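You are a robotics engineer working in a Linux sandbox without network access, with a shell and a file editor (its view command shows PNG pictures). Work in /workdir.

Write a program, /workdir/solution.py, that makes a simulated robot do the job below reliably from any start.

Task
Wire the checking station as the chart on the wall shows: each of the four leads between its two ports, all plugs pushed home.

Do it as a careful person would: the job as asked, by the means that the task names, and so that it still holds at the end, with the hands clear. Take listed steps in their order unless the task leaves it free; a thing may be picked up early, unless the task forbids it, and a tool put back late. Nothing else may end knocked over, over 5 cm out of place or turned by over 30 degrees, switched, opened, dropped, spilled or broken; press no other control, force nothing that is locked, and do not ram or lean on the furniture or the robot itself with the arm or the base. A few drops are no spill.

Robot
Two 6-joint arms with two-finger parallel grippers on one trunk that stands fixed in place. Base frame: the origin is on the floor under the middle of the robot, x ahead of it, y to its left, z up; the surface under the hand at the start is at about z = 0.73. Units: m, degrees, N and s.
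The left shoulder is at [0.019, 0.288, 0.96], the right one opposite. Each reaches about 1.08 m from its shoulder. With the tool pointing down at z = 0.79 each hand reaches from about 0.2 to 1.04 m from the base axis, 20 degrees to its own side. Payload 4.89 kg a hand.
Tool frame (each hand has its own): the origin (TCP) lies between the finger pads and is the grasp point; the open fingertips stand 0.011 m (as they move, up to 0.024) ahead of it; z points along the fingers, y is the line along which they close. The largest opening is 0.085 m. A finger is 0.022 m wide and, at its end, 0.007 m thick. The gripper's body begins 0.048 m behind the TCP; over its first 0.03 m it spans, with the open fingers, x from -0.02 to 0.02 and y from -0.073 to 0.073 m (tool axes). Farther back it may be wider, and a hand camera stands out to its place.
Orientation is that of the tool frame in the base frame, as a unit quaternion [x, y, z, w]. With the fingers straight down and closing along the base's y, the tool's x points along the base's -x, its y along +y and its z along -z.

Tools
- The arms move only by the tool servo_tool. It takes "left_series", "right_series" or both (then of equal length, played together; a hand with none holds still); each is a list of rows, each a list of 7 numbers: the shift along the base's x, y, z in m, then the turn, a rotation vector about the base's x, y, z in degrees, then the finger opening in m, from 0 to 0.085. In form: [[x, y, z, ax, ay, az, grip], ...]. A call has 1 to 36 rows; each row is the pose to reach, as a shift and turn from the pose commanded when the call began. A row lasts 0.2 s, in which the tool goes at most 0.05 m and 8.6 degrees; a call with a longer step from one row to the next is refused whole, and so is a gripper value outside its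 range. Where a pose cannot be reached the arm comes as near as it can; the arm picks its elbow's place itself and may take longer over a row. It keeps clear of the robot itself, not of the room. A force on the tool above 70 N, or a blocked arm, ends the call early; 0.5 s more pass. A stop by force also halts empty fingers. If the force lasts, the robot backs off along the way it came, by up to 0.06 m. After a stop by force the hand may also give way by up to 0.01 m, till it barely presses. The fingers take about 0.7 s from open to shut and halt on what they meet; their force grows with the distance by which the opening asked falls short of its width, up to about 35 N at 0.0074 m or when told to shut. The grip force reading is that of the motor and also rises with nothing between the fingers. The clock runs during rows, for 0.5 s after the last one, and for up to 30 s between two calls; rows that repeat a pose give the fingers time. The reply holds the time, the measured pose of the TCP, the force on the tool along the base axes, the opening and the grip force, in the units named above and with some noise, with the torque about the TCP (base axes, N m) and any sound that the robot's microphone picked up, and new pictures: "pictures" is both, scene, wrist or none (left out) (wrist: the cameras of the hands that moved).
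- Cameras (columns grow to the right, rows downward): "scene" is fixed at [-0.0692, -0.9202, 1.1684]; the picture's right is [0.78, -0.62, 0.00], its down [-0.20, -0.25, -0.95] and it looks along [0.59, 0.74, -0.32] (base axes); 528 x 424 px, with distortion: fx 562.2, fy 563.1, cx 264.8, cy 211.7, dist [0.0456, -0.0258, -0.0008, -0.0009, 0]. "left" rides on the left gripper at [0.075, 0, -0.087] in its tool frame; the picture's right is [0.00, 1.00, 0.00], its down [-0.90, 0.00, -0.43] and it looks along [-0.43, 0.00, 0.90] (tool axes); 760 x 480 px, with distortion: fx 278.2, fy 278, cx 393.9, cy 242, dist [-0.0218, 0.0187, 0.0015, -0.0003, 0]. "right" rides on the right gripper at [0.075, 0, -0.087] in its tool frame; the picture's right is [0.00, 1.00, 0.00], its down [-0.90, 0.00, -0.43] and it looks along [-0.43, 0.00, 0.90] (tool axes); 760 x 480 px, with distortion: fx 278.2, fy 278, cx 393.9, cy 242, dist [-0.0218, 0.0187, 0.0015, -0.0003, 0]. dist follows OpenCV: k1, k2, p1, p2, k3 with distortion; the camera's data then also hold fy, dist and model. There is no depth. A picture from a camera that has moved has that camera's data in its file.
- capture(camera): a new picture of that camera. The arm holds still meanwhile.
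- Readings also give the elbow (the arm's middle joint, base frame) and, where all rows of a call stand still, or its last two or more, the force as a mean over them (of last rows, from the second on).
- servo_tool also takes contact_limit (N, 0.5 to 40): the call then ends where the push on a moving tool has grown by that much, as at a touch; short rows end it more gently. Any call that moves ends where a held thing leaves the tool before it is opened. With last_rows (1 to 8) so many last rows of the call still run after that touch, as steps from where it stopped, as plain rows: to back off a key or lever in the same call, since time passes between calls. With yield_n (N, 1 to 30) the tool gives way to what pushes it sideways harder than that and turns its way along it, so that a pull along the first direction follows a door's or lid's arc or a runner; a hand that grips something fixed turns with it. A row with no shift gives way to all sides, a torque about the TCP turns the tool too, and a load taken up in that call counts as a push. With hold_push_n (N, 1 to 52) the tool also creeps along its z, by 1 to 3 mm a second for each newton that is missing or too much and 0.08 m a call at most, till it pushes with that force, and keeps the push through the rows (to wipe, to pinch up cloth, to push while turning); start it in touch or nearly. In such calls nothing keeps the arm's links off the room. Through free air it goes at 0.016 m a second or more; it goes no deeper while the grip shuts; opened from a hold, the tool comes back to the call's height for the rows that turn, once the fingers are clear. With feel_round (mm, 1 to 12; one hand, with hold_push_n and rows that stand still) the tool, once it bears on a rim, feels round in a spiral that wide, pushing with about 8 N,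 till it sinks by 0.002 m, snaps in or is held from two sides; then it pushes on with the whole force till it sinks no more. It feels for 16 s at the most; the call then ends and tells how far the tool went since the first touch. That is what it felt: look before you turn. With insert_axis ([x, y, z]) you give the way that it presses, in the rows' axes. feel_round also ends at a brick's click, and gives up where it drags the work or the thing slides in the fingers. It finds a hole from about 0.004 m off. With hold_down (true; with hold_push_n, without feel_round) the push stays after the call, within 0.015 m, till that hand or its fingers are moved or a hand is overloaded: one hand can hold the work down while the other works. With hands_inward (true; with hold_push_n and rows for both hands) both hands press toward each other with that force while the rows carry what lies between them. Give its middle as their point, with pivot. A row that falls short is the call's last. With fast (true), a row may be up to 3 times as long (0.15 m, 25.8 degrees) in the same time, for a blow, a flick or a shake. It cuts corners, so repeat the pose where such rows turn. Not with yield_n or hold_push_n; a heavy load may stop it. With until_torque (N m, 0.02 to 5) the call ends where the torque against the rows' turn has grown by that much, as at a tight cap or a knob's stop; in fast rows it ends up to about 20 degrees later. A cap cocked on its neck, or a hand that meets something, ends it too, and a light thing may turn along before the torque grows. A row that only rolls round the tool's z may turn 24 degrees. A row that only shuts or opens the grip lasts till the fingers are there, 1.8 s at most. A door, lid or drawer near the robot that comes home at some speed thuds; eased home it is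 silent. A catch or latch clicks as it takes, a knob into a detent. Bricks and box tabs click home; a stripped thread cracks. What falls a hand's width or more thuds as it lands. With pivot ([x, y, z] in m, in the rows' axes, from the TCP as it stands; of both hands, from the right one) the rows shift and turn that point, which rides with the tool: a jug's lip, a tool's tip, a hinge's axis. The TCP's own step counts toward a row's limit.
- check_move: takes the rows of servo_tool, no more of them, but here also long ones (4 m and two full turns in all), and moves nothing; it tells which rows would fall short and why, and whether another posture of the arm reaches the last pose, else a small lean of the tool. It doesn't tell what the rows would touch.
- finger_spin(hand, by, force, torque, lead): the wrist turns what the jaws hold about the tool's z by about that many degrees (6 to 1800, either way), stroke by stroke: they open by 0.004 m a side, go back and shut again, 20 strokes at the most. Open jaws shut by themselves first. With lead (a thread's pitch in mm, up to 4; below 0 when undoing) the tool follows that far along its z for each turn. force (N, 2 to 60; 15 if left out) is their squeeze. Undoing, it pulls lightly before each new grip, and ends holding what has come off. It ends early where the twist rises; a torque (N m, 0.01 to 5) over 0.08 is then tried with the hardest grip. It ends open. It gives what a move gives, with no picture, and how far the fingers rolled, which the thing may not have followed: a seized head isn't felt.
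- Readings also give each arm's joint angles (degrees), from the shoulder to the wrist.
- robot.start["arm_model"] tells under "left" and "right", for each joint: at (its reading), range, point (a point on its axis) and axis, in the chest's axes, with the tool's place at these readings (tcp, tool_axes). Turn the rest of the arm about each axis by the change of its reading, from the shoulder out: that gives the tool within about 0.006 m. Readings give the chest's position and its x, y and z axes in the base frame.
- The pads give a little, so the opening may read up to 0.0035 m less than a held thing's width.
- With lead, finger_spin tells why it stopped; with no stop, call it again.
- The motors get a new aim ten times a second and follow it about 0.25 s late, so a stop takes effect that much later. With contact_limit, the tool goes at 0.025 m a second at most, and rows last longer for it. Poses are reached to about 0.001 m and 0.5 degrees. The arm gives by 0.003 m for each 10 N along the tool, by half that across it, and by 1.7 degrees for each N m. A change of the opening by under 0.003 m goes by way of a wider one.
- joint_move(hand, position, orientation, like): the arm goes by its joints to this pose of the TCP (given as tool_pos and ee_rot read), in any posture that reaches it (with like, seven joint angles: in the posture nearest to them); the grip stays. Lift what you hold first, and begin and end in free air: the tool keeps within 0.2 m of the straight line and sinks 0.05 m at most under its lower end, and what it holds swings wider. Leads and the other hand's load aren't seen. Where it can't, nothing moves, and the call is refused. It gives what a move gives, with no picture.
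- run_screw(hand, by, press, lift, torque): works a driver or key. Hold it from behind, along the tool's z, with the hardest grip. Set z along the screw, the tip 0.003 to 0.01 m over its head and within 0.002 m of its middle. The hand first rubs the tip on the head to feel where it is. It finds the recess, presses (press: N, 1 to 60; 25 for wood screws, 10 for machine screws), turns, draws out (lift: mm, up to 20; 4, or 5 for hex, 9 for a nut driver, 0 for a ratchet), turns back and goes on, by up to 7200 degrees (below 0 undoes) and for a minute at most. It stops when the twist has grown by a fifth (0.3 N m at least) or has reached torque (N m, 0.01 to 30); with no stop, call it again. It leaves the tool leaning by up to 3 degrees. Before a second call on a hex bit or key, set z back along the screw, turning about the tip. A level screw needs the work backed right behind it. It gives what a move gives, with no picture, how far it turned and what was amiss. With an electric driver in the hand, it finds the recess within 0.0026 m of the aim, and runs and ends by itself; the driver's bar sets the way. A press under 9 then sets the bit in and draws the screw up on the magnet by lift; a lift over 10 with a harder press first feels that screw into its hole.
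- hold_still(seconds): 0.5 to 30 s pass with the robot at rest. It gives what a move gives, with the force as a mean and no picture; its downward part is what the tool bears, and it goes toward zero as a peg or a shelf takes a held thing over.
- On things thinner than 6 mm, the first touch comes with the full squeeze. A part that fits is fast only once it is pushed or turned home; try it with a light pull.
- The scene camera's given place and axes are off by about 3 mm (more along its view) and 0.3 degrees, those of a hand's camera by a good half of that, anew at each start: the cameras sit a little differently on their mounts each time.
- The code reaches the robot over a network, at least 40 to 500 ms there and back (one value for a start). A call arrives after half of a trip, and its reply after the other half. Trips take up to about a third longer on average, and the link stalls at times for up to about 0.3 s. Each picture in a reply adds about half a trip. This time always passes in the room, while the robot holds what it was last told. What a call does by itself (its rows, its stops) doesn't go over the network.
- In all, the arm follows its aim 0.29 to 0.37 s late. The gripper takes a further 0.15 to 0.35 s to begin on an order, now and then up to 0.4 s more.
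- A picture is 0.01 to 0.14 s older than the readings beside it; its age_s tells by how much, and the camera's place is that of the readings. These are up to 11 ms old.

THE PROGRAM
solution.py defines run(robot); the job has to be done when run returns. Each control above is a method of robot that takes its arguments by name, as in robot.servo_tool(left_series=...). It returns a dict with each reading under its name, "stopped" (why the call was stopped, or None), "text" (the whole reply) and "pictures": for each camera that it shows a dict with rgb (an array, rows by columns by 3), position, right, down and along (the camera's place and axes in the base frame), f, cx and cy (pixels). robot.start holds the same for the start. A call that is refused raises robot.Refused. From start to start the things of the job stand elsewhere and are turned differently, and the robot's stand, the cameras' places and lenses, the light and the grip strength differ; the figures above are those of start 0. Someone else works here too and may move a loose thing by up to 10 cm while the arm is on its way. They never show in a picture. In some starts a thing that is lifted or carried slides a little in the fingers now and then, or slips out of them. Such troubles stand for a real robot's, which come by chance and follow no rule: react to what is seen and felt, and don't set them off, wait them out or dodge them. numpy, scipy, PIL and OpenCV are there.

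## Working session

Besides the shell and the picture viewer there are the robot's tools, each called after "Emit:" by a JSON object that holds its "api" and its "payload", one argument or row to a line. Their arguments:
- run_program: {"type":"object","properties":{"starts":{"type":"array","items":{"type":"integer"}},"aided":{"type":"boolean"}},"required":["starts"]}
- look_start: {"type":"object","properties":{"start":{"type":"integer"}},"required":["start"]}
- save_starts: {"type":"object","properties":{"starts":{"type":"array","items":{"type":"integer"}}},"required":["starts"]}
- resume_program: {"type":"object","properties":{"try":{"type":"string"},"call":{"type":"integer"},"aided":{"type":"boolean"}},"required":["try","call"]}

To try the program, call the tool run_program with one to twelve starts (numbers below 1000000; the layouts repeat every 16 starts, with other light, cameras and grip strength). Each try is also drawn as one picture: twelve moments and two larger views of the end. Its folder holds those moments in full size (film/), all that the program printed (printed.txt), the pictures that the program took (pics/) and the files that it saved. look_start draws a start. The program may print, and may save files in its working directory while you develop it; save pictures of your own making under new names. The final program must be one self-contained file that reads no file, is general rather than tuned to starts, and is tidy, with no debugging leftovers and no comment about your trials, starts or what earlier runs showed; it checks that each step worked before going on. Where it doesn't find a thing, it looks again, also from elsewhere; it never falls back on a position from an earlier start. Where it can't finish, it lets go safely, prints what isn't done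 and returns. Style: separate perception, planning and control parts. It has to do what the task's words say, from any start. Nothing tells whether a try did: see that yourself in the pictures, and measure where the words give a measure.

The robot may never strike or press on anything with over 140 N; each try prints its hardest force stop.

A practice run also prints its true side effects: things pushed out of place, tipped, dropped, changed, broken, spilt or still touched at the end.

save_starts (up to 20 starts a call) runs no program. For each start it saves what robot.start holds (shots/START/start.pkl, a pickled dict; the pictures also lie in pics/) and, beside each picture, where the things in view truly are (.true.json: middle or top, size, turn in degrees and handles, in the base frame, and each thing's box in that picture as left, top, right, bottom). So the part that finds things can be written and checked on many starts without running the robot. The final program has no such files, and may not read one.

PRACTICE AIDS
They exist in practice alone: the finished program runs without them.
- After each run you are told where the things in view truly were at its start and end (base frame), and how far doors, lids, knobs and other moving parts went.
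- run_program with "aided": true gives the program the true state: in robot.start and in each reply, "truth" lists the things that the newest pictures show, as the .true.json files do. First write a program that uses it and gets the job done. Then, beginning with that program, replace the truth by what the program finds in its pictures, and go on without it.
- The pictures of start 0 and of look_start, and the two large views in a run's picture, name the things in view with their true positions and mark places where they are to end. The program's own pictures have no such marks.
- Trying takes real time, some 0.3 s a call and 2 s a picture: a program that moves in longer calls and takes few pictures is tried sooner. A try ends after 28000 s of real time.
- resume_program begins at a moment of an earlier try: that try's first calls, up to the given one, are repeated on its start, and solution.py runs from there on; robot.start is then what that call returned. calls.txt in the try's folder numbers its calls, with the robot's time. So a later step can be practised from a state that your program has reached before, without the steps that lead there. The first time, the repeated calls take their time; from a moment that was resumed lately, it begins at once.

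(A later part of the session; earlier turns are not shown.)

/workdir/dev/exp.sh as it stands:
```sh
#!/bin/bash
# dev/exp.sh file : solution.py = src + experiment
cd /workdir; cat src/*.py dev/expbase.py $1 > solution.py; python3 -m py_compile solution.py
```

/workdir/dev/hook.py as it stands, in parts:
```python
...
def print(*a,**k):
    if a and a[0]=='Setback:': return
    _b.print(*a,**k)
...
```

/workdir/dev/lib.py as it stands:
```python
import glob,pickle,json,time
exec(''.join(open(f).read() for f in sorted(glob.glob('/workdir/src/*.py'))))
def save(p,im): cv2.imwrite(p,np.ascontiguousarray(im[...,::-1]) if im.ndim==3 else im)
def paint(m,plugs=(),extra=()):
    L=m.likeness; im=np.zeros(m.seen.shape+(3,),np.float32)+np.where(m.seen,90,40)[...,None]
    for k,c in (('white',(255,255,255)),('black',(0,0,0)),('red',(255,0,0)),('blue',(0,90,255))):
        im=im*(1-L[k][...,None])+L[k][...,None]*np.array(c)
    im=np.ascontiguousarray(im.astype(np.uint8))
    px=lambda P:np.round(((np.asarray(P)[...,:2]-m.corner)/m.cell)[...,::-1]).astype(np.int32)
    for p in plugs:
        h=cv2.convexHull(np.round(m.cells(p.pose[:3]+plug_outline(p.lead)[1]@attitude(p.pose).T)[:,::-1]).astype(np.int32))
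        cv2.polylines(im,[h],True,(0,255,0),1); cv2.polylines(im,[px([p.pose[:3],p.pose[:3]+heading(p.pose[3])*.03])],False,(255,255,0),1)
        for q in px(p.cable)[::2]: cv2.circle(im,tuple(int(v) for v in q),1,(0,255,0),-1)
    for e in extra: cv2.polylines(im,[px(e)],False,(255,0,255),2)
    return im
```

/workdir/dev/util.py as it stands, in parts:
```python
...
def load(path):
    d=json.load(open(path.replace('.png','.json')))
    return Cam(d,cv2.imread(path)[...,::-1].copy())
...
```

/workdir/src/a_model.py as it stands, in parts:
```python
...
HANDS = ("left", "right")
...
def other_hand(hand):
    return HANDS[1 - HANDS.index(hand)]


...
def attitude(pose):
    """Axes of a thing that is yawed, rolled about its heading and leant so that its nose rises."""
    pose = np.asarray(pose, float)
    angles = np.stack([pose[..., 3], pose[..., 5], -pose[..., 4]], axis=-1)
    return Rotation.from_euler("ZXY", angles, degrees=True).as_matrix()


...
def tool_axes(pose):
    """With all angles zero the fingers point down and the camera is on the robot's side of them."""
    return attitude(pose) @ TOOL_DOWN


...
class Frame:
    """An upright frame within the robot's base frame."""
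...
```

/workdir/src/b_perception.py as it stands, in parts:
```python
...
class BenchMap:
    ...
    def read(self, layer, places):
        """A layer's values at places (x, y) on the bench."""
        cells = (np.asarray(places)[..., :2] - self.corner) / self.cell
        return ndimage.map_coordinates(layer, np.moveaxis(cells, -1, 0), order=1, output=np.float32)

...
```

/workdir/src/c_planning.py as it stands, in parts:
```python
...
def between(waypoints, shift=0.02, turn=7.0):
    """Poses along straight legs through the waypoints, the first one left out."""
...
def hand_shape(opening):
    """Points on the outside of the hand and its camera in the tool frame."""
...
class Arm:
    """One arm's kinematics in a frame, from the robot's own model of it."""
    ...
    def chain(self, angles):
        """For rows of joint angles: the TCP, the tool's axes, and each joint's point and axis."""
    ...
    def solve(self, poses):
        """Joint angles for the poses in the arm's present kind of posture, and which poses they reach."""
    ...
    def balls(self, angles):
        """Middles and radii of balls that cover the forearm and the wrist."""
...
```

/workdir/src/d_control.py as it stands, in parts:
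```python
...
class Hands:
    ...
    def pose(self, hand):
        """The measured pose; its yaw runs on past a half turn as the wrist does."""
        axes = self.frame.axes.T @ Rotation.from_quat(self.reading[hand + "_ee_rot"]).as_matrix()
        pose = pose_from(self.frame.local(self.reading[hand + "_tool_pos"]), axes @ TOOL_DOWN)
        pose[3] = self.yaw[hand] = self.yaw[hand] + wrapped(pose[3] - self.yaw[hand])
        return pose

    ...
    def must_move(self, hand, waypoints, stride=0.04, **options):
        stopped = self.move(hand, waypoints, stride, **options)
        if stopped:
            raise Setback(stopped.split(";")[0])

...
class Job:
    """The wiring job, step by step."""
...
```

Emit:
{"api": "run_program", "payload": {
  "starts": [1,2,3,4,5,6],
  "aided": true
}}

```text
start 1: the program ran to its end; ended at 16 s after 8 calls; force stops 0; side effects: none; picture: runs/009_start1/film.png
truly, at the start (base frame, m): red lead middle [0.44, 0.096, 0.733]; red lead plug middle [0.428, 0.271, 0.736], turned 5.0 degrees; red lead plug middle [0.459, -0.079, 0.736], turned -175.0 degrees; blue lead middle [0.389, 0.201, 0.733]; blue lead plug middle [0.401, 0.377, 0.736], turned -3.0 degrees; blue lead plug middle [0.385, 0.026, 0.736], turned 177.0 degrees; white lead middle [0.354, -0.35, 0.732]; white lead plug middle [0.381, -0.177, 0.735], turned -8.0 degrees; white lead plug middle [0.334, -0.525, 0.735], turned 172.0 degrees; black lead middle [0.464, -0.384, 0.733]; black lead plug middle [0.486, -0.208, 0.736], turned -6.0 degrees; black lead plug middle [0.449, -0.562, 0.736], turned 174.0 degrees
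truly, at the end (base frame, m): red lead middle [0.44, 0.096, 0.733]; red lead plug middle [0.428, 0.271, 0.736], turned 5.0 degrees; red lead plug middle [0.459, -0.079, 0.736], turned -175.0 degrees; blue lead middle [0.389, 0.201, 0.733]; blue lead plug middle [0.401, 0.377, 0.736], turned -3.0 degrees; blue lead plug middle [0.385, 0.026, 0.736], turned 177.0 degrees; white lead middle [0.354, -0.35, 0.732]; white lead plug middle [0.381, -0.177, 0.735], turned -8.0 degrees; white lead plug middle [0.334, -0.525, 0.735], turned 172.0 degrees; black lead middle [0.464, -0.384, 0.733]; black lead plug middle [0.486, -0.208, 0.736], turned -6.0 degrees; black lead plug middle [0.449, -0.562, 0.736], turned 174.0 degrees
 line 1210, in g
    try: r=f(s,*a,**k)
           ~^^^^^^^^^^
  File "solution.py", line 950, in measure_ports
    sightings += self.sight_ports(hand, pose)
                 ~~~~~~~~~~~~~~~~^^^^^^^^^^^^
  File "solution.py", line 935, in sight_ports
    self.go(hand, pose, NARROW)
    ~~~~~~~^^^^^^^^^^^^^^^^^^^^
  File "solution.py", line 907, in go
    self.hands.must_move(hand, waypoints, stride, **options)
    ~~~~~~~~~~~~~~~~~~~~^^^^^^^^^^^^^^^^^^^^^^^^^^^^^^^^^^^^
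  File "solution.py", line 851, in must_move
    raise Setback(stopped.split(";")[0])
<run_path>.Setback: the arm fell short

!

start 2: the program ran to its end; ended at 1029 s after 406 calls; force stops 0; side effects: none; picture: runs/009_start2/film.png
truly, at the start (base frame, m): red lead middle [0.659, 0.259, 0.734]; red lead plug middle [0.647, 0.433, 0.736], turned 7.0 degrees; red lead plug middle [0.686, 0.086, 0.736], turned -170.0 degrees; blue lead middle [0.622, 0.213, 0.733]; blue lead plug middle [0.695, 0.362, 0.736], turned -14.0 degrees; blue lead plug middle [0.576, 0.051, 0.736], turned 172.0 degrees; white lead middle [0.647, -0.231, 0.732]; white lead plug middle [0.648, -0.056, 0.735], turned 1.0 degrees; white lead plug middle [0.654, -0.407, 0.735], turned -179.0 degrees; black lead middle [0.5, -0.214, 0.733]; black lead plug middle [0.487, -0.037, 0.736], turned 6.0 degrees; black lead plug middle [0.522, -0.391, 0.736], turned -174.0 degrees
truly, at the end (base frame, m): red lead middle [0.594, 0.208, 0.753]; red lead plug middle [0.691, 0.26, 0.772], turned -90.0 degrees; red lead plug middle [0.691, 0.159, 0.772], turned -90.0 degrees; blue lead middle [0.633, -0.012, 0.758]; blue lead plug middle [0.691, 0.105, 0.772], turned -90.0 degrees; blue lead plug middle [0.691, -0.06, 0.772], turned -90.0 degrees; white lead middle [0.61, -0.06, 0.755]; white lead plug middle [0.69, 0.051, 0.772], turned -90.0 degrees; white lead plug middle [0.691, -0.172, 0.772], turned -90.0 degrees; black lead middle [0.593, -0.278, 0.753]; black lead plug middle [0.693, -0.228, 0.772], turned -90.0 degrees; black lead plug middle [0.693, -0.33, 0.772], turned -90.0 degrees
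Not plugged in: []
TTTPPPPPPPTT!TP!!P!!T!TP

start 3: the program ran to its end; ended at 592 s after 234 calls; force stops 0; side effects: none; picture: runs/009_start3/film.png
truly, at the start (base frame, m): red lead middle [0.565, 0.276, 0.733]; red lead plug middle [0.606, 0.447, 0.736], turned -12.0 degrees; red lead plug middle [0.533, 0.104, 0.736], turned 168.0 degrees; blue lead middle [0.427, 0.088, 0.733]; blue lead plug middle [0.461, 0.261, 0.736], turned -10.0 degrees; blue lead plug middle [0.401, -0.086, 0.736], turned 170.0 degrees; white lead middle [0.558, -0.168, 0.732]; white lead plug middle [0.54, 0.006, 0.735], turned 7.0 degrees; white lead plug middle [0.583, -0.342, 0.735], turned -173.0 degrees; black lead middle [0.539, -0.291, 0.733]; black lead plug middle [0.501, -0.118, 0.736], turned 14.0 degrees; black lead plug middle [0.586, -0.463, 0.736], turned -166.0 degrees
truly, at the end (base frame, m): red lead middle [0.498, 0.193, 0.755]; red lead plug middle [0.591, 0.26, 0.772], turned -90.0 degrees; red lead plug middle [0.591, 0.159, 0.772], turned -90.0 degrees; blue lead middle [0.499, 0.022, 0.755]; blue lead plug middle [0.591, 0.105, 0.772], turned -90.0 degrees; blue lead plug middle [0.591, -0.06, 0.772], turned -90.0 degrees; white lead middle [0.509, -0.06, 0.757]; white lead plug middle [0.591, 0.051, 0.772], turned -90.0 degrees; white lead plug middle [0.59, -0.172, 0.773], turned -91.0 degrees; black lead middle [0.493, -0.278, 0.753]; black lead plug middle [0.593, -0.228, 0.772], turned -90.0 degrees; black lead plug middle [0.593, -0.33, 0.772], turned -90.0 degrees
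Not plugged in: []
TPTPPPPPPP

start 4: the program ran to its end; ended at 627 s after 242 calls; force stops 0; side effects: none; picture: runs/009_start4/film.png
truly, at the start (base frame, m): red lead middle [0.637, 0.32, 0.733]; red lead plug middle [0.678, 0.492, 0.736], turned -15.0 degrees; red lead plug middle [0.61, 0.146, 0.736], turned 169.0 degrees; blue lead middle [0.447, 0.126, 0.733]; blue lead plug middle [0.461, 0.301, 0.736], turned -3.0 degrees; blue lead plug middle [0.441, -0.05, 0.736], turned 177.0 degrees; white lead middle [0.554, -0.21, 0.732]; white lead plug middle [0.562, -0.035, 0.735], turned -1.0 degrees; white lead plug middle [0.553, -0.386, 0.735], turned 179.0 degrees; black lead middle [0.622, -0.287, 0.733]; black lead plug middle [0.593, -0.112, 0.736], turned 11.0 degrees; black lead plug middle [0.659, -0.462, 0.736], turned -169.0 degrees
truly, at the end (base frame, m): red lead middle [0.544, 0.209, 0.753]; red lead plug middle [0.641, 0.26, 0.772], turned -90.0 degrees; red lead plug middle [0.641, 0.159, 0.772], turned -90.0 degrees; blue lead middle [0.55, 0.022, 0.753]; blue lead plug middle [0.641, -0.06, 0.772], turned -90.0 degrees; white lead middle [0.563, -0.078, 0.75]; white lead plug middle [0.64, -0.172, 0.772], turned -90.0 degrees; black lead middle [0.545, -0.283, 0.752]; black lead plug middle [0.643, -0.228, 0.772], turned -90.0 degrees; black lead plug middle [0.643, -0.33, 0.772], turned -90.0 degrees
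Not plugged in: []
TTPPPPPPPTP

start 5: the program ran to its end; ended at 235 s after 131 calls; force stops 0; side effects: none; picture: runs/009_start5/film.png
truly, at the start (base frame, m): red lead middle [0.493, 0.254, 0.733]; red lead plug middle [0.47, 0.428, 0.736], turned 9.0 degrees; red lead plug middle [0.523, 0.081, 0.736], turned -171.0 degrees; blue lead middle [0.35, 0.195, 0.733]; blue lead plug middle [0.341, 0.37, 0.736], turned 4.0 degrees; blue lead plug middle [0.367, 0.02, 0.736], turned -176.0 degrees; white lead middle [0.47, -0.175, 0.733]; white lead plug middle [0.504, -0.001, 0.735], turned -7.0 degrees; white lead plug middle [0.459, -0.349, 0.735], turned 173.0 degrees; black lead middle [0.521, -0.275, 0.733]; black lead plug middle [0.499, -0.097, 0.736], turned 11.0 degrees; black lead plug middle [0.566, -0.447, 0.736], turned -169.0 degrees
truly, at the end (base frame, m): red lead middle [0.374, 0.245, 0.734]; red lead plug middle [0.439, 0.392, 0.736], turned -39.0 degrees; red lead plug middle [0.422, 0.092, 0.736], turned -144.0 degrees; blue lead middle [0.35, 0.195, 0.733]; blue lead plug middle [0.341, 0.37, 0.736], turned 4.0 degrees; blue lead plug middle [0.367, 0.02, 0.736], turned -176.0 degrees; white lead middle [0.426, -0.173, 0.733]; white lead plug middle [0.5, -0.013, 0.735], turned -21.0 degrees; white lead plug middle [0.398, -0.348, 0.735], turned -178.0 degrees; black lead middle [0.344, -0.408, 0.733]; black lead plug middle [0.42, -0.285, 0.737], turned -55.0 degrees; black lead plug middle [0.437, -0.486, 0.737], turned -77.0 degrees
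line 1239, in run
    try: _run(robot)
         ~~~~^^^^^^^
  File "solution.py", line 1174, in run
    job.wire()
    ~~~~~~~~^^
  File "solution.py", line 1169, in wire
    self.park(hand)
    ~~~~~~~~~^^^^^^
  File "solution.py", line 913, in park
    self.go(hand, goal, NARROW)
    ~~~~~~~^^^^^^^^^^^^^^^^^^^^
  File "solution.py", line 907, in go
    self.hands.must_move(hand, waypoints, stride, **options)
    ~~~~~~~~~~~~~~~~~~~~^^^^^^^^^^^^^^^^^^^^^^^^^^^^^^^^^^^^
  File "solution.py", line 851, in must_move
    raise Setback(stopped.split(";")[0])
<run_path>.Setback: the arm fell short

TTT!!!!!!!!!!!!!!!!!!!!!!!!

start 6: the program ran to its end; ended at 660 s after 271 calls; force stops 0; side effects: none; picture: runs/009_start6/film.png
truly, at the start (base frame, m): red lead middle [0.496, 0.264, 0.733]; red lead plug middle [0.548, 0.432, 0.736], turned -13.0 degrees; red lead plug middle [0.469, 0.09, 0.736], turned 167.0 degrees; blue lead middle [0.349, 0.15, 0.733]; blue lead plug middle [0.363, 0.325, 0.736], turned -3.0 degrees; blue lead plug middle [0.344, -0.026, 0.736], turned 177.0 degrees; white lead middle [0.28, -0.246, 0.732]; white lead plug middle [0.269, -0.071, 0.735], turned 5.0 degrees; white lead plug middle [0.3, -0.421, 0.735], turned -175.0 degrees; black lead middle [0.45, -0.283, 0.733]; black lead plug middle [0.408, -0.11, 0.736], turned 15.0 degrees; black lead plug middle [0.501, -0.454, 0.736], turned -165.0 degrees
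truly, at the end (base frame, m): red lead middle [0.394, 0.167, 0.753]; red lead plug middle [0.491, 0.21, 0.772], turned -91.0 degrees; red lead plug middle [0.491, 0.109, 0.772], turned -91.0 degrees; blue lead middle [0.4, -0.028, 0.752]; blue lead plug middle [0.491, 0.055, 0.772], turned -90.0 degrees; blue lead plug middle [0.491, -0.11, 0.772], turned -90.0 degrees; white lead middle [0.409, -0.11, 0.758]; white lead plug middle [0.49, 0.001, 0.772], turned -90.0 degrees; white lead plug middle [0.49, -0.222, 0.772], turned -90.0 degrees; black lead middle [0.393, -0.328, 0.753]; black lead plug middle [0.493, -0.278, 0.772], turned -90.0 degrees; black lead plug middle [0.493, -0.38, 0.772], turned -91.0 degrees
Not plugged in: []
TTTPPPPP!PPP!PP
```

```bash
cd /workdir; head -12 runs/009_start1/log.txt | cut -c1-250; echo; grep -n -m1 -B8 -A6 SETBACK runs/009_start5/log.txt | cut -c1-250; for s in 2 3 4 6; do echo == $s; grep 'inspect (\|SETBACK' runs/009_start$s/log.txt | cut -c1-300; done
```

```text
   #1 t4 l [0.3793, 0.6584, 1.0801] [0.0, -0.2, 0.0] F[0.4, 0.0, 0.5] w0.0200   
   #2 t6 r [0.47, -0.3502, 1.0592] [0.1, 25.1, -0.1] F[0.4, -0.3, -0.5] w0.0200   
   #3 look 0 right find_station
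   #4 t9 r [-0.04, 0.1312, 0.1337] [0.0, 16.7, 0.0] F[-0.1, 0.3, 0.4] w0.0200   
   #5 look 1 right sight_ports
   #6 t13 r [-0.0622, 0.1519, 0.1162] [-41.0, 30.4, 17.2] F[0.2, 0.2, -0.8] w0.0200   
   #7 look 2 right sight_ports
   #8 t16 r [-0.0717, 0.135, 0.108] [-8.1, 38.7, 3.2] F[-0.6, 0.7, 0.1] w0.0200   ["right hand out of reach, approached as far as the arm can: row 9 (row 9: the arm would meet the robot's body; short by 0.003 m and 4.0 degrees)"]
SETBACK in measure_ports the arm fell short
Traceback (most recent call last):
  File "solution.py", line 1239, in run
    try: _run(robot)

61-   #52 t130 r [-0.1763, -0.3298, 0.3485] [0.1, -0.1, -0.3] F[0.2, -0.4, 0.5] w0.0206   
62-   #53 t135 l [-0.0623, -0.0189, 0.0873] [47.7, 0.3, 0.0] F[-0.6, 0.0, 0.2] w0.0204   
63-   #54 t136 l [-0.0619, -0.0187, 0.0414] [47.7, -0.3, -0.0] F[-0.1, -0.1, 0.3] w0.0204   
64-   #55 t138 l [-0.062, -0.0214, 0.0244] [47.6, 0.3, 0.0] F[0.6, 0.2, 0.4] w0.0204 {'contact_limit': 4}  
65-   #56 t140 l [-0.0621, -0.0213, 0.0244] [47.7, 0.2, 0.1] F[0.1, 0.1, -0.0] w0.0030   
66-   #57 t145 l [-0.1425, -0.0186, 0.0394] [43.6, 0.1, -0.3] F[0.6, -0.0, -0.6] w0.0030 {'contact_limit': 6.0}  
67-   #58 t150 l [-0.2378, -0.021, 0.0398] [39.2, -0.4, 0.2] F[-0.4, -0.3, 0.3] w0.0030 {'contact_limit': 6.0}  ['left hand out of reach, approached as far as the arm can: row 20 (row 20: the arm would meet the other arm; short by 0.005 m and 0.0 deg
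68-   #59 t151 l [-0.2377, -0.021, 0.0397] [39.2, -0.4, 0.3] F[1.1, 0.9, -0.3] w0.0030 {'contact_limit': 6.0}  ['left hand out of reach, approached as far as the arm can: row 1 (row 1: the arm would meet the other arm; short by 0.006 m and 1.0 degree
69:SETBACK in tow the arm fell short
70-   #60 t153 l [-0.2377, -0.021, 0.0398] [39.2, -0.4, 0.3] F[0.1, 0.1, 0.1] w0.0203   
71-   #61 t154 l [-0.2371, -0.0209, 0.0895] [39.2, -0.4, 0.2] F[-0.3, 0.8, -0.9] w0.0203   
72-   #62 t155 l [-0.2363, -0.0165, 0.0902] [38.7, -0.5, 0.2] F[0.4, 0.1, -0.1] w0.0203   ['left hand out of reach, approached as far as the arm can: row 1 (row 1: the arm would meet the other arm; short by 0.034 m and 2.0 degrees)']
73-SETBACK in survey the arm fell short
74-   #63 t157 l [-0.2363, -0.0167, 0.0902] [38.7, -0.4, 0.2] F[0.1, 0.1, 0.1] w0.0203   
75-   #64 t158 l [-0.2363, -0.0167, 0.0902] [38.7, -0.4, 0.2] F[0.1, 0.1, 0.2] w0.0203   
== 2
SETBACK in tow the fingers did not close on the blue cable
SETBACK in look_closely the blue plug is not where it was seen
SETBACK in take the blue plug is not where it was seen
SETBACK in look_closely the blue plug is not where it was seen
SETBACK in take the blue plug is not where it was seen
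SETBACK in tow the fingers did not close on the blue cable
inspect (1.2s) {'count button OUT': np.float64(0.3), 'piece counter BUTTON': None, 'piece counter POWER': np.float64(3.0), 'thread vacuum POWER': np.float64(1.3), 'power unit VACUUM': np.float64(0.5), 'power unit COUNTER': np.float64(2.0), 'power unit LIGHT': np.float64(0.5), 'light panel POWER': np
== 3
inspect (1.1s) {'count button OUT': np.float64(0.5), 'piece counter BUTTON': None, 'piece counter POWER': np.float64(2.5), 'thread vacuum POWER': np.float64(0.7), 'power unit VACUUM': np.float64(1.0), 'power unit LIGHT': np.float64(1.0), 'power unit COUNTER': np.float64(2.5), 'light panel POWER': np
== 4
inspect (1.1s) {'piece counter BUTTON': None, 'count button OUT': np.float64(0.0), 'thread vacuum POWER': np.float64(1.3), 'piece counter POWER': np.float64(3.0), 'power unit LIGHT': np.float64(1.5), 'power unit VACUUM': np.float64(1.0), 'power unit COUNTER': None, 'light panel POWER': np.float64(1.
== 6
SETBACK in take the arm fell short
SETBACK in take the arm fell short
inspect (1.3s) {'piece counter BUTTON': None, 'count button OUT': np.float64(0.7), 'piece counter POWER': np.float64(3.8), 'thread vacuum POWER': np.float64(2.0), 'power unit VACUUM': np.float64(0.0), 'power unit COUNTER': np.float64(1.5), 'power unit LIGHT': np.float64(0.5), 'light panel POWER': np
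```

```bash
cd /workdir && grep -h 'out of reach' runs/009_start6/log.txt | cut -c1-260; cat > /tmp/e2.py <<'E'
import pickle,time
def run(robot):
  try:
    J=Job(robot); H=J.hands
    for h in HANDS: H.must_move(h,[np.array([*J.PARKED[h],0,0,0])])
    arms={h:Arm(robot.start['arm_model'][h],robot.start,Frame()) for h in HANDS}
    rng=np.random.default_rng(0); out=[]
    print({k:v for k,v in H.reading.items() if 'joint' in k or 'elbow' in k})
    for h,sg in (('left',1),('right',-1)):
        n=0
        while n<350:
            p=np.array([rng.uniform(.2,.52),sg*rng.uniform(-.45,.5),.73+rng.choice([.025,.088,.2]),rng.uniform(-180,180),rng.choice([0,25,25,40]),0])
            if not arms[h].solve(p[None])[1][0]: continue
            n+=1
            via=np.array([.55,p[1]*.7,.95,p[3],0,0]); s=H.pose(h)
            P=between([s,via,p],0.15,45)
            turns = Rotation.from_matrix(attitude(P) @ attitude(s).T).as_rotvec(degrees=True)
            rows=[[*map(float,r),0.02] for r in np.hstack([P[:,:3]-s[:3],turns])]
            try: r=robot.check_move(**{h+'_series':rows}); t=r['text']
            except robot.Refused as e: t='REF '+str(e); r={}
            if n<4: print(r)
            out.append((h,p,len(rows),t))
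    pickle.dump((out,H.reading.get('left_joint angles'),H.reading.get('right_joint angles')),open('out.pkl','wb'))
  except Exception: print(traceback.format_exc())
E
dev/exp.sh /tmp/e2.py
```

```text
   #157 t390 l [-0.203, -0.0291, 0.0634] [-85.5, 24.9, 0.1] F[0.3, -0.4, -0.5] w0.0285   ['left hand out of reach, approached as far as the arm can: row 1 (row 1: the arm would meet the other arm; short by 0.003 m and 0.0 degrees)']
   #159 t392 l [-0.2031, -0.0293, 0.0656] [-85.5, 24.9, 0.1] F[0.6, 0.6, 0.2] w0.0285   ['left hand out of reach, approached as far as the arm can: row 1 (row 1: the arm would meet the other arm; short by 0.01 m and 0.0 degrees)']
   #207 t511 l [-0.2006, -0.0036, 0.0856] [-80.0, 23.2, -0.2] F[0.6, -0.2, -0.3] w0.0290   ['left hand out of reach, approached as far as the arm can: row 17 (row 17: the arm would meet the other arm; short by 0.031 m and 4.0 degrees)']
```

Emit:
{"api": "run_program", "payload": {
  "starts": [6]
}}

```text
start 6: the program ran to its end; ended at 243 s after 702 calls; force stops 0; side effects: none; picture: runs/010_start6/film.png
truly, at the start (base frame, m): red lead middle [0.496, 0.264, 0.733]; red lead plug middle [0.548, 0.432, 0.736], turned -13.0 degrees; red lead plug middle [0.469, 0.09, 0.736], turned 167.0 degrees; blue lead middle [0.349, 0.15, 0.733]; blue lead plug middle [0.363, 0.325, 0.736], turned -3.0 degrees; blue lead plug middle [0.344, -0.026, 0.736], turned 177.0 degrees; white lead middle [0.28, -0.246, 0.732]; white lead plug middle [0.269, -0.071, 0.735], turned 5.0 degrees; white lead plug middle [0.3, -0.421, 0.735], turned -175.0 degrees; black lead middle [0.45, -0.283, 0.733]; black lead plug middle [0.408, -0.11, 0.736], turned 15.0 degrees; black lead plug middle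 [0.501, -0.454, 0.736], turned -165.0 degrees
truly, at the end (base frame, m): red lead middle [0.496, 0.264, 0.733]; red lead plug middle [0.548, 0.432, 0.736], turned -13.0 degrees; red lead plug middle [0.469, 0.09, 0.736], turned 167.0 degrees; blue lead middle [0.349, 0.15, 0.733]; blue lead plug middle [0.363, 0.325, 0.736], turned -3.0 degrees; blue lead plug middle [0.344, -0.026, 0.736], turned 177.0 degrees; white lead middle [0.28, -0.246, 0.732]; white lead plug middle [0.3, -0.421, 0.735], turned -175.0 degrees; black lead middle [0.45, -0.283, 0.733]; black lead plug middle [0.408, -0.11, 0.736], turned 15.0 degrees; black lead plug middle [0.501, -0.454, 0.736], turned -165.0 degrees
```

```bash
cd /workdir; cut -c1-700 runs/010_start6/log.txt; python3 - <<'E'
import pickle,re,collections
out,_,_=pickle.load(open('/workdir/runs/010_start6/out.pkl','rb'))
c=collections.Counter(re.sub(r'[-\d.]+','N',t)[:200] for *_,t in out)
for k,v in c.most_common(12): print(v,k)
E
```

```text
{'left_joint angles': [-56.4, -15.4, 0.0, 112.6, 97.2, 89.9, -56.4], 'left_elbow': [0.0023, 0.322, 1.3701], 'right_joint angles': [-56.4, -15.1, 0.0, 112.1, 96.9, 90.2, -56.5], 'right_elbow': [0.0057, -0.3219, 1.3701], "right joints allow a turn about the tool's z of": [230.0, -110.0]}
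{'stopped': None, 'text': 'every row is in reach', 'every row is in reach': '', 'pictures': {}}
{'stopped': None, 'text': 'every row is in reach', 'every row is in reach': '', 'pictures': {}}
{'stopped': None, 'text': 'every row is in reach', 'every row is in reach': '', 'pictures': {}}
{'stopped': None, 'text': 'every row is in reach', 'every row is in reach': '', 'pictures': {}}
{'stopped': None, 'text': 'every row is in reach', 'every row is in reach': '', 'pictures': {}}
{'stopped': None, 'text': 'every row is in reach', 'every row is in reach': '', 'pictures': {}}
618 every row is in reach
20 right hand would fall short: row N (row N: the arm would meet the other arm; short by N m and N degrees; no clear posture reaches the last pose from here; it does with the tool turned by [N, N, N] deg
15 right hand would fall short: row N (row N: the arm would meet the robot's body; short by N m and N degrees; no clear posture reaches the last pose from here; it does with the tool turned by [N, N, N] 
14 left hand would fall short: row N (row N: the arm would meet the other arm; short by N m and N degrees; no clear posture reaches the last pose from here; it does with the tool turned by [N, N, N] degr
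13 left hand would fall short: row N (row N: the arm would meet the other arm; short by N m and N degrees; no clear posture reaches the last pose from here)
8 left hand would fall short: row N (row N: the arm would meet the robot's body; short by N m and N degrees; no clear posture reaches the last pose from here; it does with the tool turned by [N, N, N] d
5 right hand would fall short: row N (row N: the arm would meet the other arm; short by N m and N degrees; no clear posture reaches the last pose from here)
4 left hand would fall short: row N, N (row N: the arm would meet the other arm; short by N m and N degrees; no clear posture reaches the last pose from here)
3 right hand would fall short: row N, N (row N: the arm would meet the other arm; short by N m and N degrees; no clear posture reaches the last pose from here)
```

```bash
cd /workdir && cat > /tmp/t.py <<'E'
exec(open('/workdir/dev/lib.py').read())
out,_,_=pickle.load(open('/workdir/runs/010_start6/out.pkl','rb'))
st=pickle.load(open('/workdir/shots/6/start.pkl','rb'))
arms={h:Arm(st['arm_model'][h],st,Frame()) for h in HANDS}
print(arms['left'].points.round(3),arms['left'].axes.round(2))
rows=[]
for h,p,n,t in out:
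    an,_=arms[h].solve(p[None]); m,r=arms[h].balls(an); tcp,tool,pts,_=arms[h].chain(an)
    sg=1 if h=='left' else -1
    hand=p[:3]+hand_shape(.02)@tool_axes(p).T
    P=np.vstack([m[0],hand]); R=np.concatenate([r,np.zeros(len(hand))])
    d_other=(np.linalg.norm(P[:,:2]-[0.019,-sg*.288],axis=1)-R); d_own=(np.linalg.norm(P[:,:2]-[0.019,sg*.288],axis=1)-R)
    lab='ok' if 'every' in t else 'other' if 'other arm' in t else 'body'
    own=np.concatenate([d_own[:5],d_own[8:]])
    rows.append((lab,d_other.min(),own.min(),np.degrees(an[0,2]),(P[:,0]-R)[np.r_[0:5,8:len(P)]].min(),p[0],p[1]*sg,p[2],p[3]*sg,p[4],d_other.argmin(),np.degrees(an[0,0])))
for lab in ('other','body'):
    print(lab)
    for r in sorted([r for r in rows if r[0]==lab],key=lambda r:-r[1] if lab=='other' else -r[2])[:14]: print(np.round(r[1:],3).tolist())
ok=[r for r in rows if r[0]=='ok']
print('ok other',np.sort([r[1] for r in ok])[:40].round(3)); print('ok own',np.sort([r[2] for r in ok])[:40].round(3)); print('ok elbow',np.sort([r[3] for r in ok])[::-1][:40].round())
E
python3 /tmp/t.py
```

```text
[[0.06  0.42  0.96 ]
 [0.032 0.285 0.96 ]
 [0.077 0.41  1.384]
 [0.457 0.331 1.328]
 [0.431 0.206 1.328]
 [0.529 0.186 1.228]] [[ 0.    0.   -1.  ]
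 [ 0.2   0.98  0.  ]
 [ 0.2   0.98  0.  ]
 [-0.2  -0.98  0.  ]
 [ 0.98 -0.2   0.  ]
 [-0.    0.    1.  ]]
other
[0.201, 0.604, 40.944, 0.217, 0.324, -0.414, 0.755, -41.144, 0.0, 1.0, 63.668]
[0.198, 0.601, 39.743, 0.214, 0.321, -0.413, 0.818, 7.771, 0.0, 1.0, 63.794]
[0.192, 0.634, 22.825, 0.199, 0.402, -0.436, 0.818, 10.777, 25.0, 1.0, 66.093]
[0.186, 0.462, 74.192, 0.189, 0.301, -0.268, 0.93, 8.205, 0.0, 467.0, 60.109]
[0.184, 0.533, 64.344, 0.2, 0.461, -0.321, 0.818, 6.827, 40.0, 1.0, 62.369]
[0.179, 0.575, 49.177, 0.198, 0.303, -0.391, 0.818, -106.234, 0.0, 1.0, 64.213]
[0.175, 0.479, 72.864, 0.182, 0.239, -0.377, 0.93, -120.337, 25.0, 68.0, 61.651]
[0.174, 0.446, 84.708, 0.164, 0.419, -0.208, 0.818, 20.844, 40.0, 1.0, 61.871]
[0.169, 0.477, 76.26, 0.176, 0.285, -0.293, 0.818, 4.382, 0.0, 467.0, 62.16]
[0.168, 0.501, 67.759, 0.179, 0.265, -0.413, 0.93, -100.983, 25.0, 1.0, 62.941]
[0.168, 0.62, 30.703, 0.176, 0.43, -0.435, 0.755, 4.593, 40.0, 1.0, 67.464]
[0.166, 0.407, 91.233, 0.135, 0.333, -0.105, 0.818, 52.98, 40.0, 1.0, 63.095]
[0.164, 0.505, 70.961, 0.177, 0.435, -0.329, 0.818, -4.204, 40.0, 1.0, 63.39]
[0.16, 0.536, 62.428, 0.178, 0.283, -0.358, 0.755, 88.387, 0.0, 1.0, 64.504]
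body
[0.162, 0.259, 118.004, 0.051, 0.256, -0.103, 0.755, 3.665, 25.0, 2.0, 65.519]
[0.175, 0.25, 119.571, 0.054, 0.211, -0.009, 0.755, 58.24, 25.0, 2.0, 64.504]
[0.186, 0.249, 120.221, 0.065, 0.255, -0.034, 0.755, 35.298, 25.0, 2.0, 62.912]
[0.234, 0.227, 124.544, 0.085, 0.204, 0.051, 0.755, 85.718, 25.0, 2.0, 57.972]
[0.186, 0.227, 123.603, 0.044, 0.25, -0.074, 0.755, 0.989, 25.0, 2.0, 64.512]
[0.212, 0.211, 126.624, 0.053, 0.264, -0.052, 0.755, 1.022, 25.0, 2.0, 61.884]
[0.706, 0.2, 161.131, 0.078, 0.42, 0.427, 0.818, -40.426, 40.0, 1.0, -54.498]
[0.244, 0.167, 134.738, 0.059, 0.237, -0.07, 0.755, -49.527, 25.0, 76.0, 56.71]
[0.588, 0.165, 144.918, 0.073, 0.255, 0.36, 0.93, -110.094, 25.0, 7.0, -44.169]
[0.615, 0.163, 161.507, 0.119, 0.325, 0.396, 0.755, 44.347, 0.0, 1.0, -24.97]
[0.576, 0.15, 159.71, 0.144, 0.392, 0.255, 0.755, -48.354, 25.0, 1.0, -10.266]
[0.294, 0.124, 142.533, 0.056, 0.248, -0.012, 0.755, -44.038, 25.0, 76.0, 51.663]
[0.27, 0.123, 140.537, 0.013, 0.225, 0.143, 0.755, 48.09, 40.0, 2.0, 61.459]
[0.29, 0.12, 144.376, 0.069, 0.215, -0.024, 0.755, -77.878, 25.0, 96.0, 47.539]
ok other [0.077 0.104 0.118 0.118 0.123 0.134 0.14  0.143 0.147 0.152 0.155 0.156
 0.158 0.159 0.165 0.171 0.173 0.176 0.177 0.183 0.184 0.184 0.185 0.185
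 0.188 0.189 0.193 0.194 0.195 0.199 0.199 0.2   0.202 0.204 0.205 0.207
 0.21  0.21  0.21  0.211]
ok own [-0.045 -0.003  0.014  0.026  0.026  0.035  0.037  0.059  0.065  0.072
  0.086  0.091  0.093  0.093  0.094  0.095  0.103  0.104  0.104  0.104
  0.104  0.107  0.107  0.108  0.109  0.109  0.11   0.111  0.119  0.119
  0.119  0.122  0.126  0.127  0.127  0.13   0.131  0.132  0.134  0.134]
ok elbow [160. 159. 159. 159. 159. 159. 158. 157. 157. 157. 157. 157. 157. 157.
 156. 156. 156. 156. 156. 156. 155. 155. 154. 154. 154. 154. 154. 154.
 154. 154. 154. 154. 153. 153. 153. 153. 153. 152. 152. 152.]
```

```bash
cd /workdir && cat > /tmp/t.py <<'E'
exec(open('/workdir/dev/lib.py').read())
out,_,_=pickle.load(open('/workdir/runs/010_start6/out.pkl','rb'))
st=pickle.load(open('/workdir/shots/6/start.pkl','rb'))
arms={h:Arm(st['arm_model'][h],st,Frame()) for h in HANDS}
def seg(P,a,b):
    t=np.clip((P-a)@(b-a)/((b-a)@(b-a)),0,1); return np.linalg.norm(P-a-t[:,None]*(b-a),axis=1)
park={}
for h in HANDS:
    an,_=arms[h].solve(np.array([[*Job.PARKED[h],0,0,0]])); park[h]=arms[h].chain(an)[2][0]
print(park['left'].round(3))
rows=[]
for h,p,n,t in out:
    an,_=arms[h].solve(p[None]); m,r=arms[h].balls(an); tcp,tool,pts,_=arms[h].chain(an); pts=pts[0]
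    hand=p[:3]+hand_shape(.02)@tool_axes(p).T
    fore=np.array([pts[3]+(pts[2]-pts[3])*f for f in (.7,1)])
    P=np.vstack([m[0],fore,hand]); R=np.concatenate([r,[.05,.06],np.zeros(len(hand))]); W=np.r_[0:5,10:len(P)]
    o=park[other_hand(h)]
    d1=(seg(P,o[1]-[0,0,.0],o[2])-R); d0=(seg(P,o[0]-[0,0,.3],o[0])-R); d2=(seg(P,o[2],o[3])-R)
    own=min((seg(P,pts[1],pts[2])-R)[W].min(),(seg(P,pts[0]-[0,0,.3],pts[0])-R)[W].min())
    trunk=(np.hypot(np.maximum(P[:,0],0),np.maximum(np.abs(P[:,1])-.15,0))-R)[W].min()
    lab='ok' if 'every' in t else 'other' if 'other arm' in t else 'body'
    rows.append((lab,min(d1.min(),d0.min(),d2.min()),own,trunk,np.degrees(an[0,2]),d0.min(),d1.min(),d2.min(),d1.argmin()))
print('other'); 
for r in sorted([r for r in rows if r[0]=='other'],key=lambda r:-r[1])[:10]: print(np.round(r[1:],3).tolist())
print('body')
for r in sorted([r for r in rows if r[0]=='body'],key=lambda r:-r[2]): print(np.round(r[1:5],3).tolist())
ok=[r for r in rows if r[0]=='ok']
for k in (1,2,3): print('ok',k,np.sort([r[k] for r in ok])[:40].round(3))
E
python3 /tmp/t.py
```

```text
[[0.06  0.42  0.96 ]
 [0.175 0.344 0.96 ]
 [0.004 0.322 1.37 ]
 [0.219 0.647 1.322]
 [0.325 0.576 1.322]
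 [0.38  0.66  1.222]]
other
[0.081, 0.33, 0.115, 86.166, 0.207, 0.081, 0.243, 2.0]
[0.075, 0.33, 0.135, 91.233, 0.203, 0.075, 0.361, 2.0]
[0.074, 0.328, 0.106, 96.692, 0.192, 0.074, 0.406, 2.0]
[0.072, 0.33, 0.166, 84.708, 0.206, 0.072, 0.374, 2.0]
[0.071, 0.33, 0.264, 39.743, 0.163, 0.071, 0.288, 1.0]
[0.071, 0.32, -0.015, 103.515, 0.177, 0.071, 0.236, 78.0]
[0.07, 0.329, 0.048, 94.572, 0.194, 0.07, 0.222, 2.0]
[0.066, 0.33, 0.191, 74.192, 0.197, 0.066, 0.27, 477.0]
[0.063, 0.33, 0.22, 64.344, 0.199, 0.063, 0.357, 1.0]
[0.063, 0.326, 0.07, 98.085, 0.168, 0.063, 0.376, 2.0]
body
[0.172, 0.288, 0.051, 118.004]
[0.185, 0.284, 0.054, 119.571]
[0.188, 0.282, 0.065, 120.221]
[0.205, 0.27, 0.044, 123.603]
[0.231, 0.266, 0.085, 124.544]
[0.227, 0.257, 0.053, 126.624]
[0.273, 0.219, 0.059, 134.738]
[0.313, 0.189, 0.013, 140.537]
[0.322, 0.178, 0.056, 142.533]
[0.316, 0.168, 0.069, 144.376]
[0.345, 0.159, 0.072, 145.938]
[0.357, 0.151, 0.035, 147.335]
[0.368, 0.141, -0.021, 148.941]
[0.447, 0.104, 0.091, 155.012]
[0.43, 0.078, 0.039, 159.227]
[0.598, 0.075, 0.22, 159.71]
[0.505, 0.074, 0.267, 144.918]
[0.556, 0.072, 0.122, 153.772]
[0.691, 0.065, 0.322, 161.131]
[0.514, 0.064, 0.158, 161.274]
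[0.477, 0.063, 0.119, 161.455]
[0.637, 0.063, 0.249, 161.507]
[0.322, 0.005, 0.232, 147.367]
ok 1 [0.079 0.082 0.084 0.084 0.089 0.089 0.089 0.09  0.091 0.093 0.093 0.093
 0.099 0.1   0.1   0.1   0.101 0.101 0.101 0.104 0.104 0.104 0.106 0.107
 0.108 0.108 0.11  0.111 0.115 0.116 0.116 0.117 0.117 0.118 0.118 0.118
 0.12  0.12  0.12  0.122]
ok 2 [0.076 0.078 0.08  0.081 0.082 0.082 0.088 0.089 0.09  0.091 0.091 0.091
 0.092 0.094 0.096 0.096 0.097 0.099 0.1   0.1   0.101 0.102 0.103 0.108
 0.108 0.108 0.108 0.11  0.11  0.11  0.111 0.112 0.112 0.114 0.115 0.115
 0.115 0.116 0.117 0.12 ]
ok 3 [-0.028 -0.014  0.001  0.002  0.006  0.025  0.025  0.026  0.034  0.034
  0.036  0.037  0.04   0.04   0.04   0.045  0.046  0.047  0.052  0.053
  0.06   0.063  0.068  0.068  0.069  0.077  0.078  0.08   0.085  0.086
  0.086  0.087  0.089  0.09   0.095  0.096  0.096  0.097  0.097  0.097]
```

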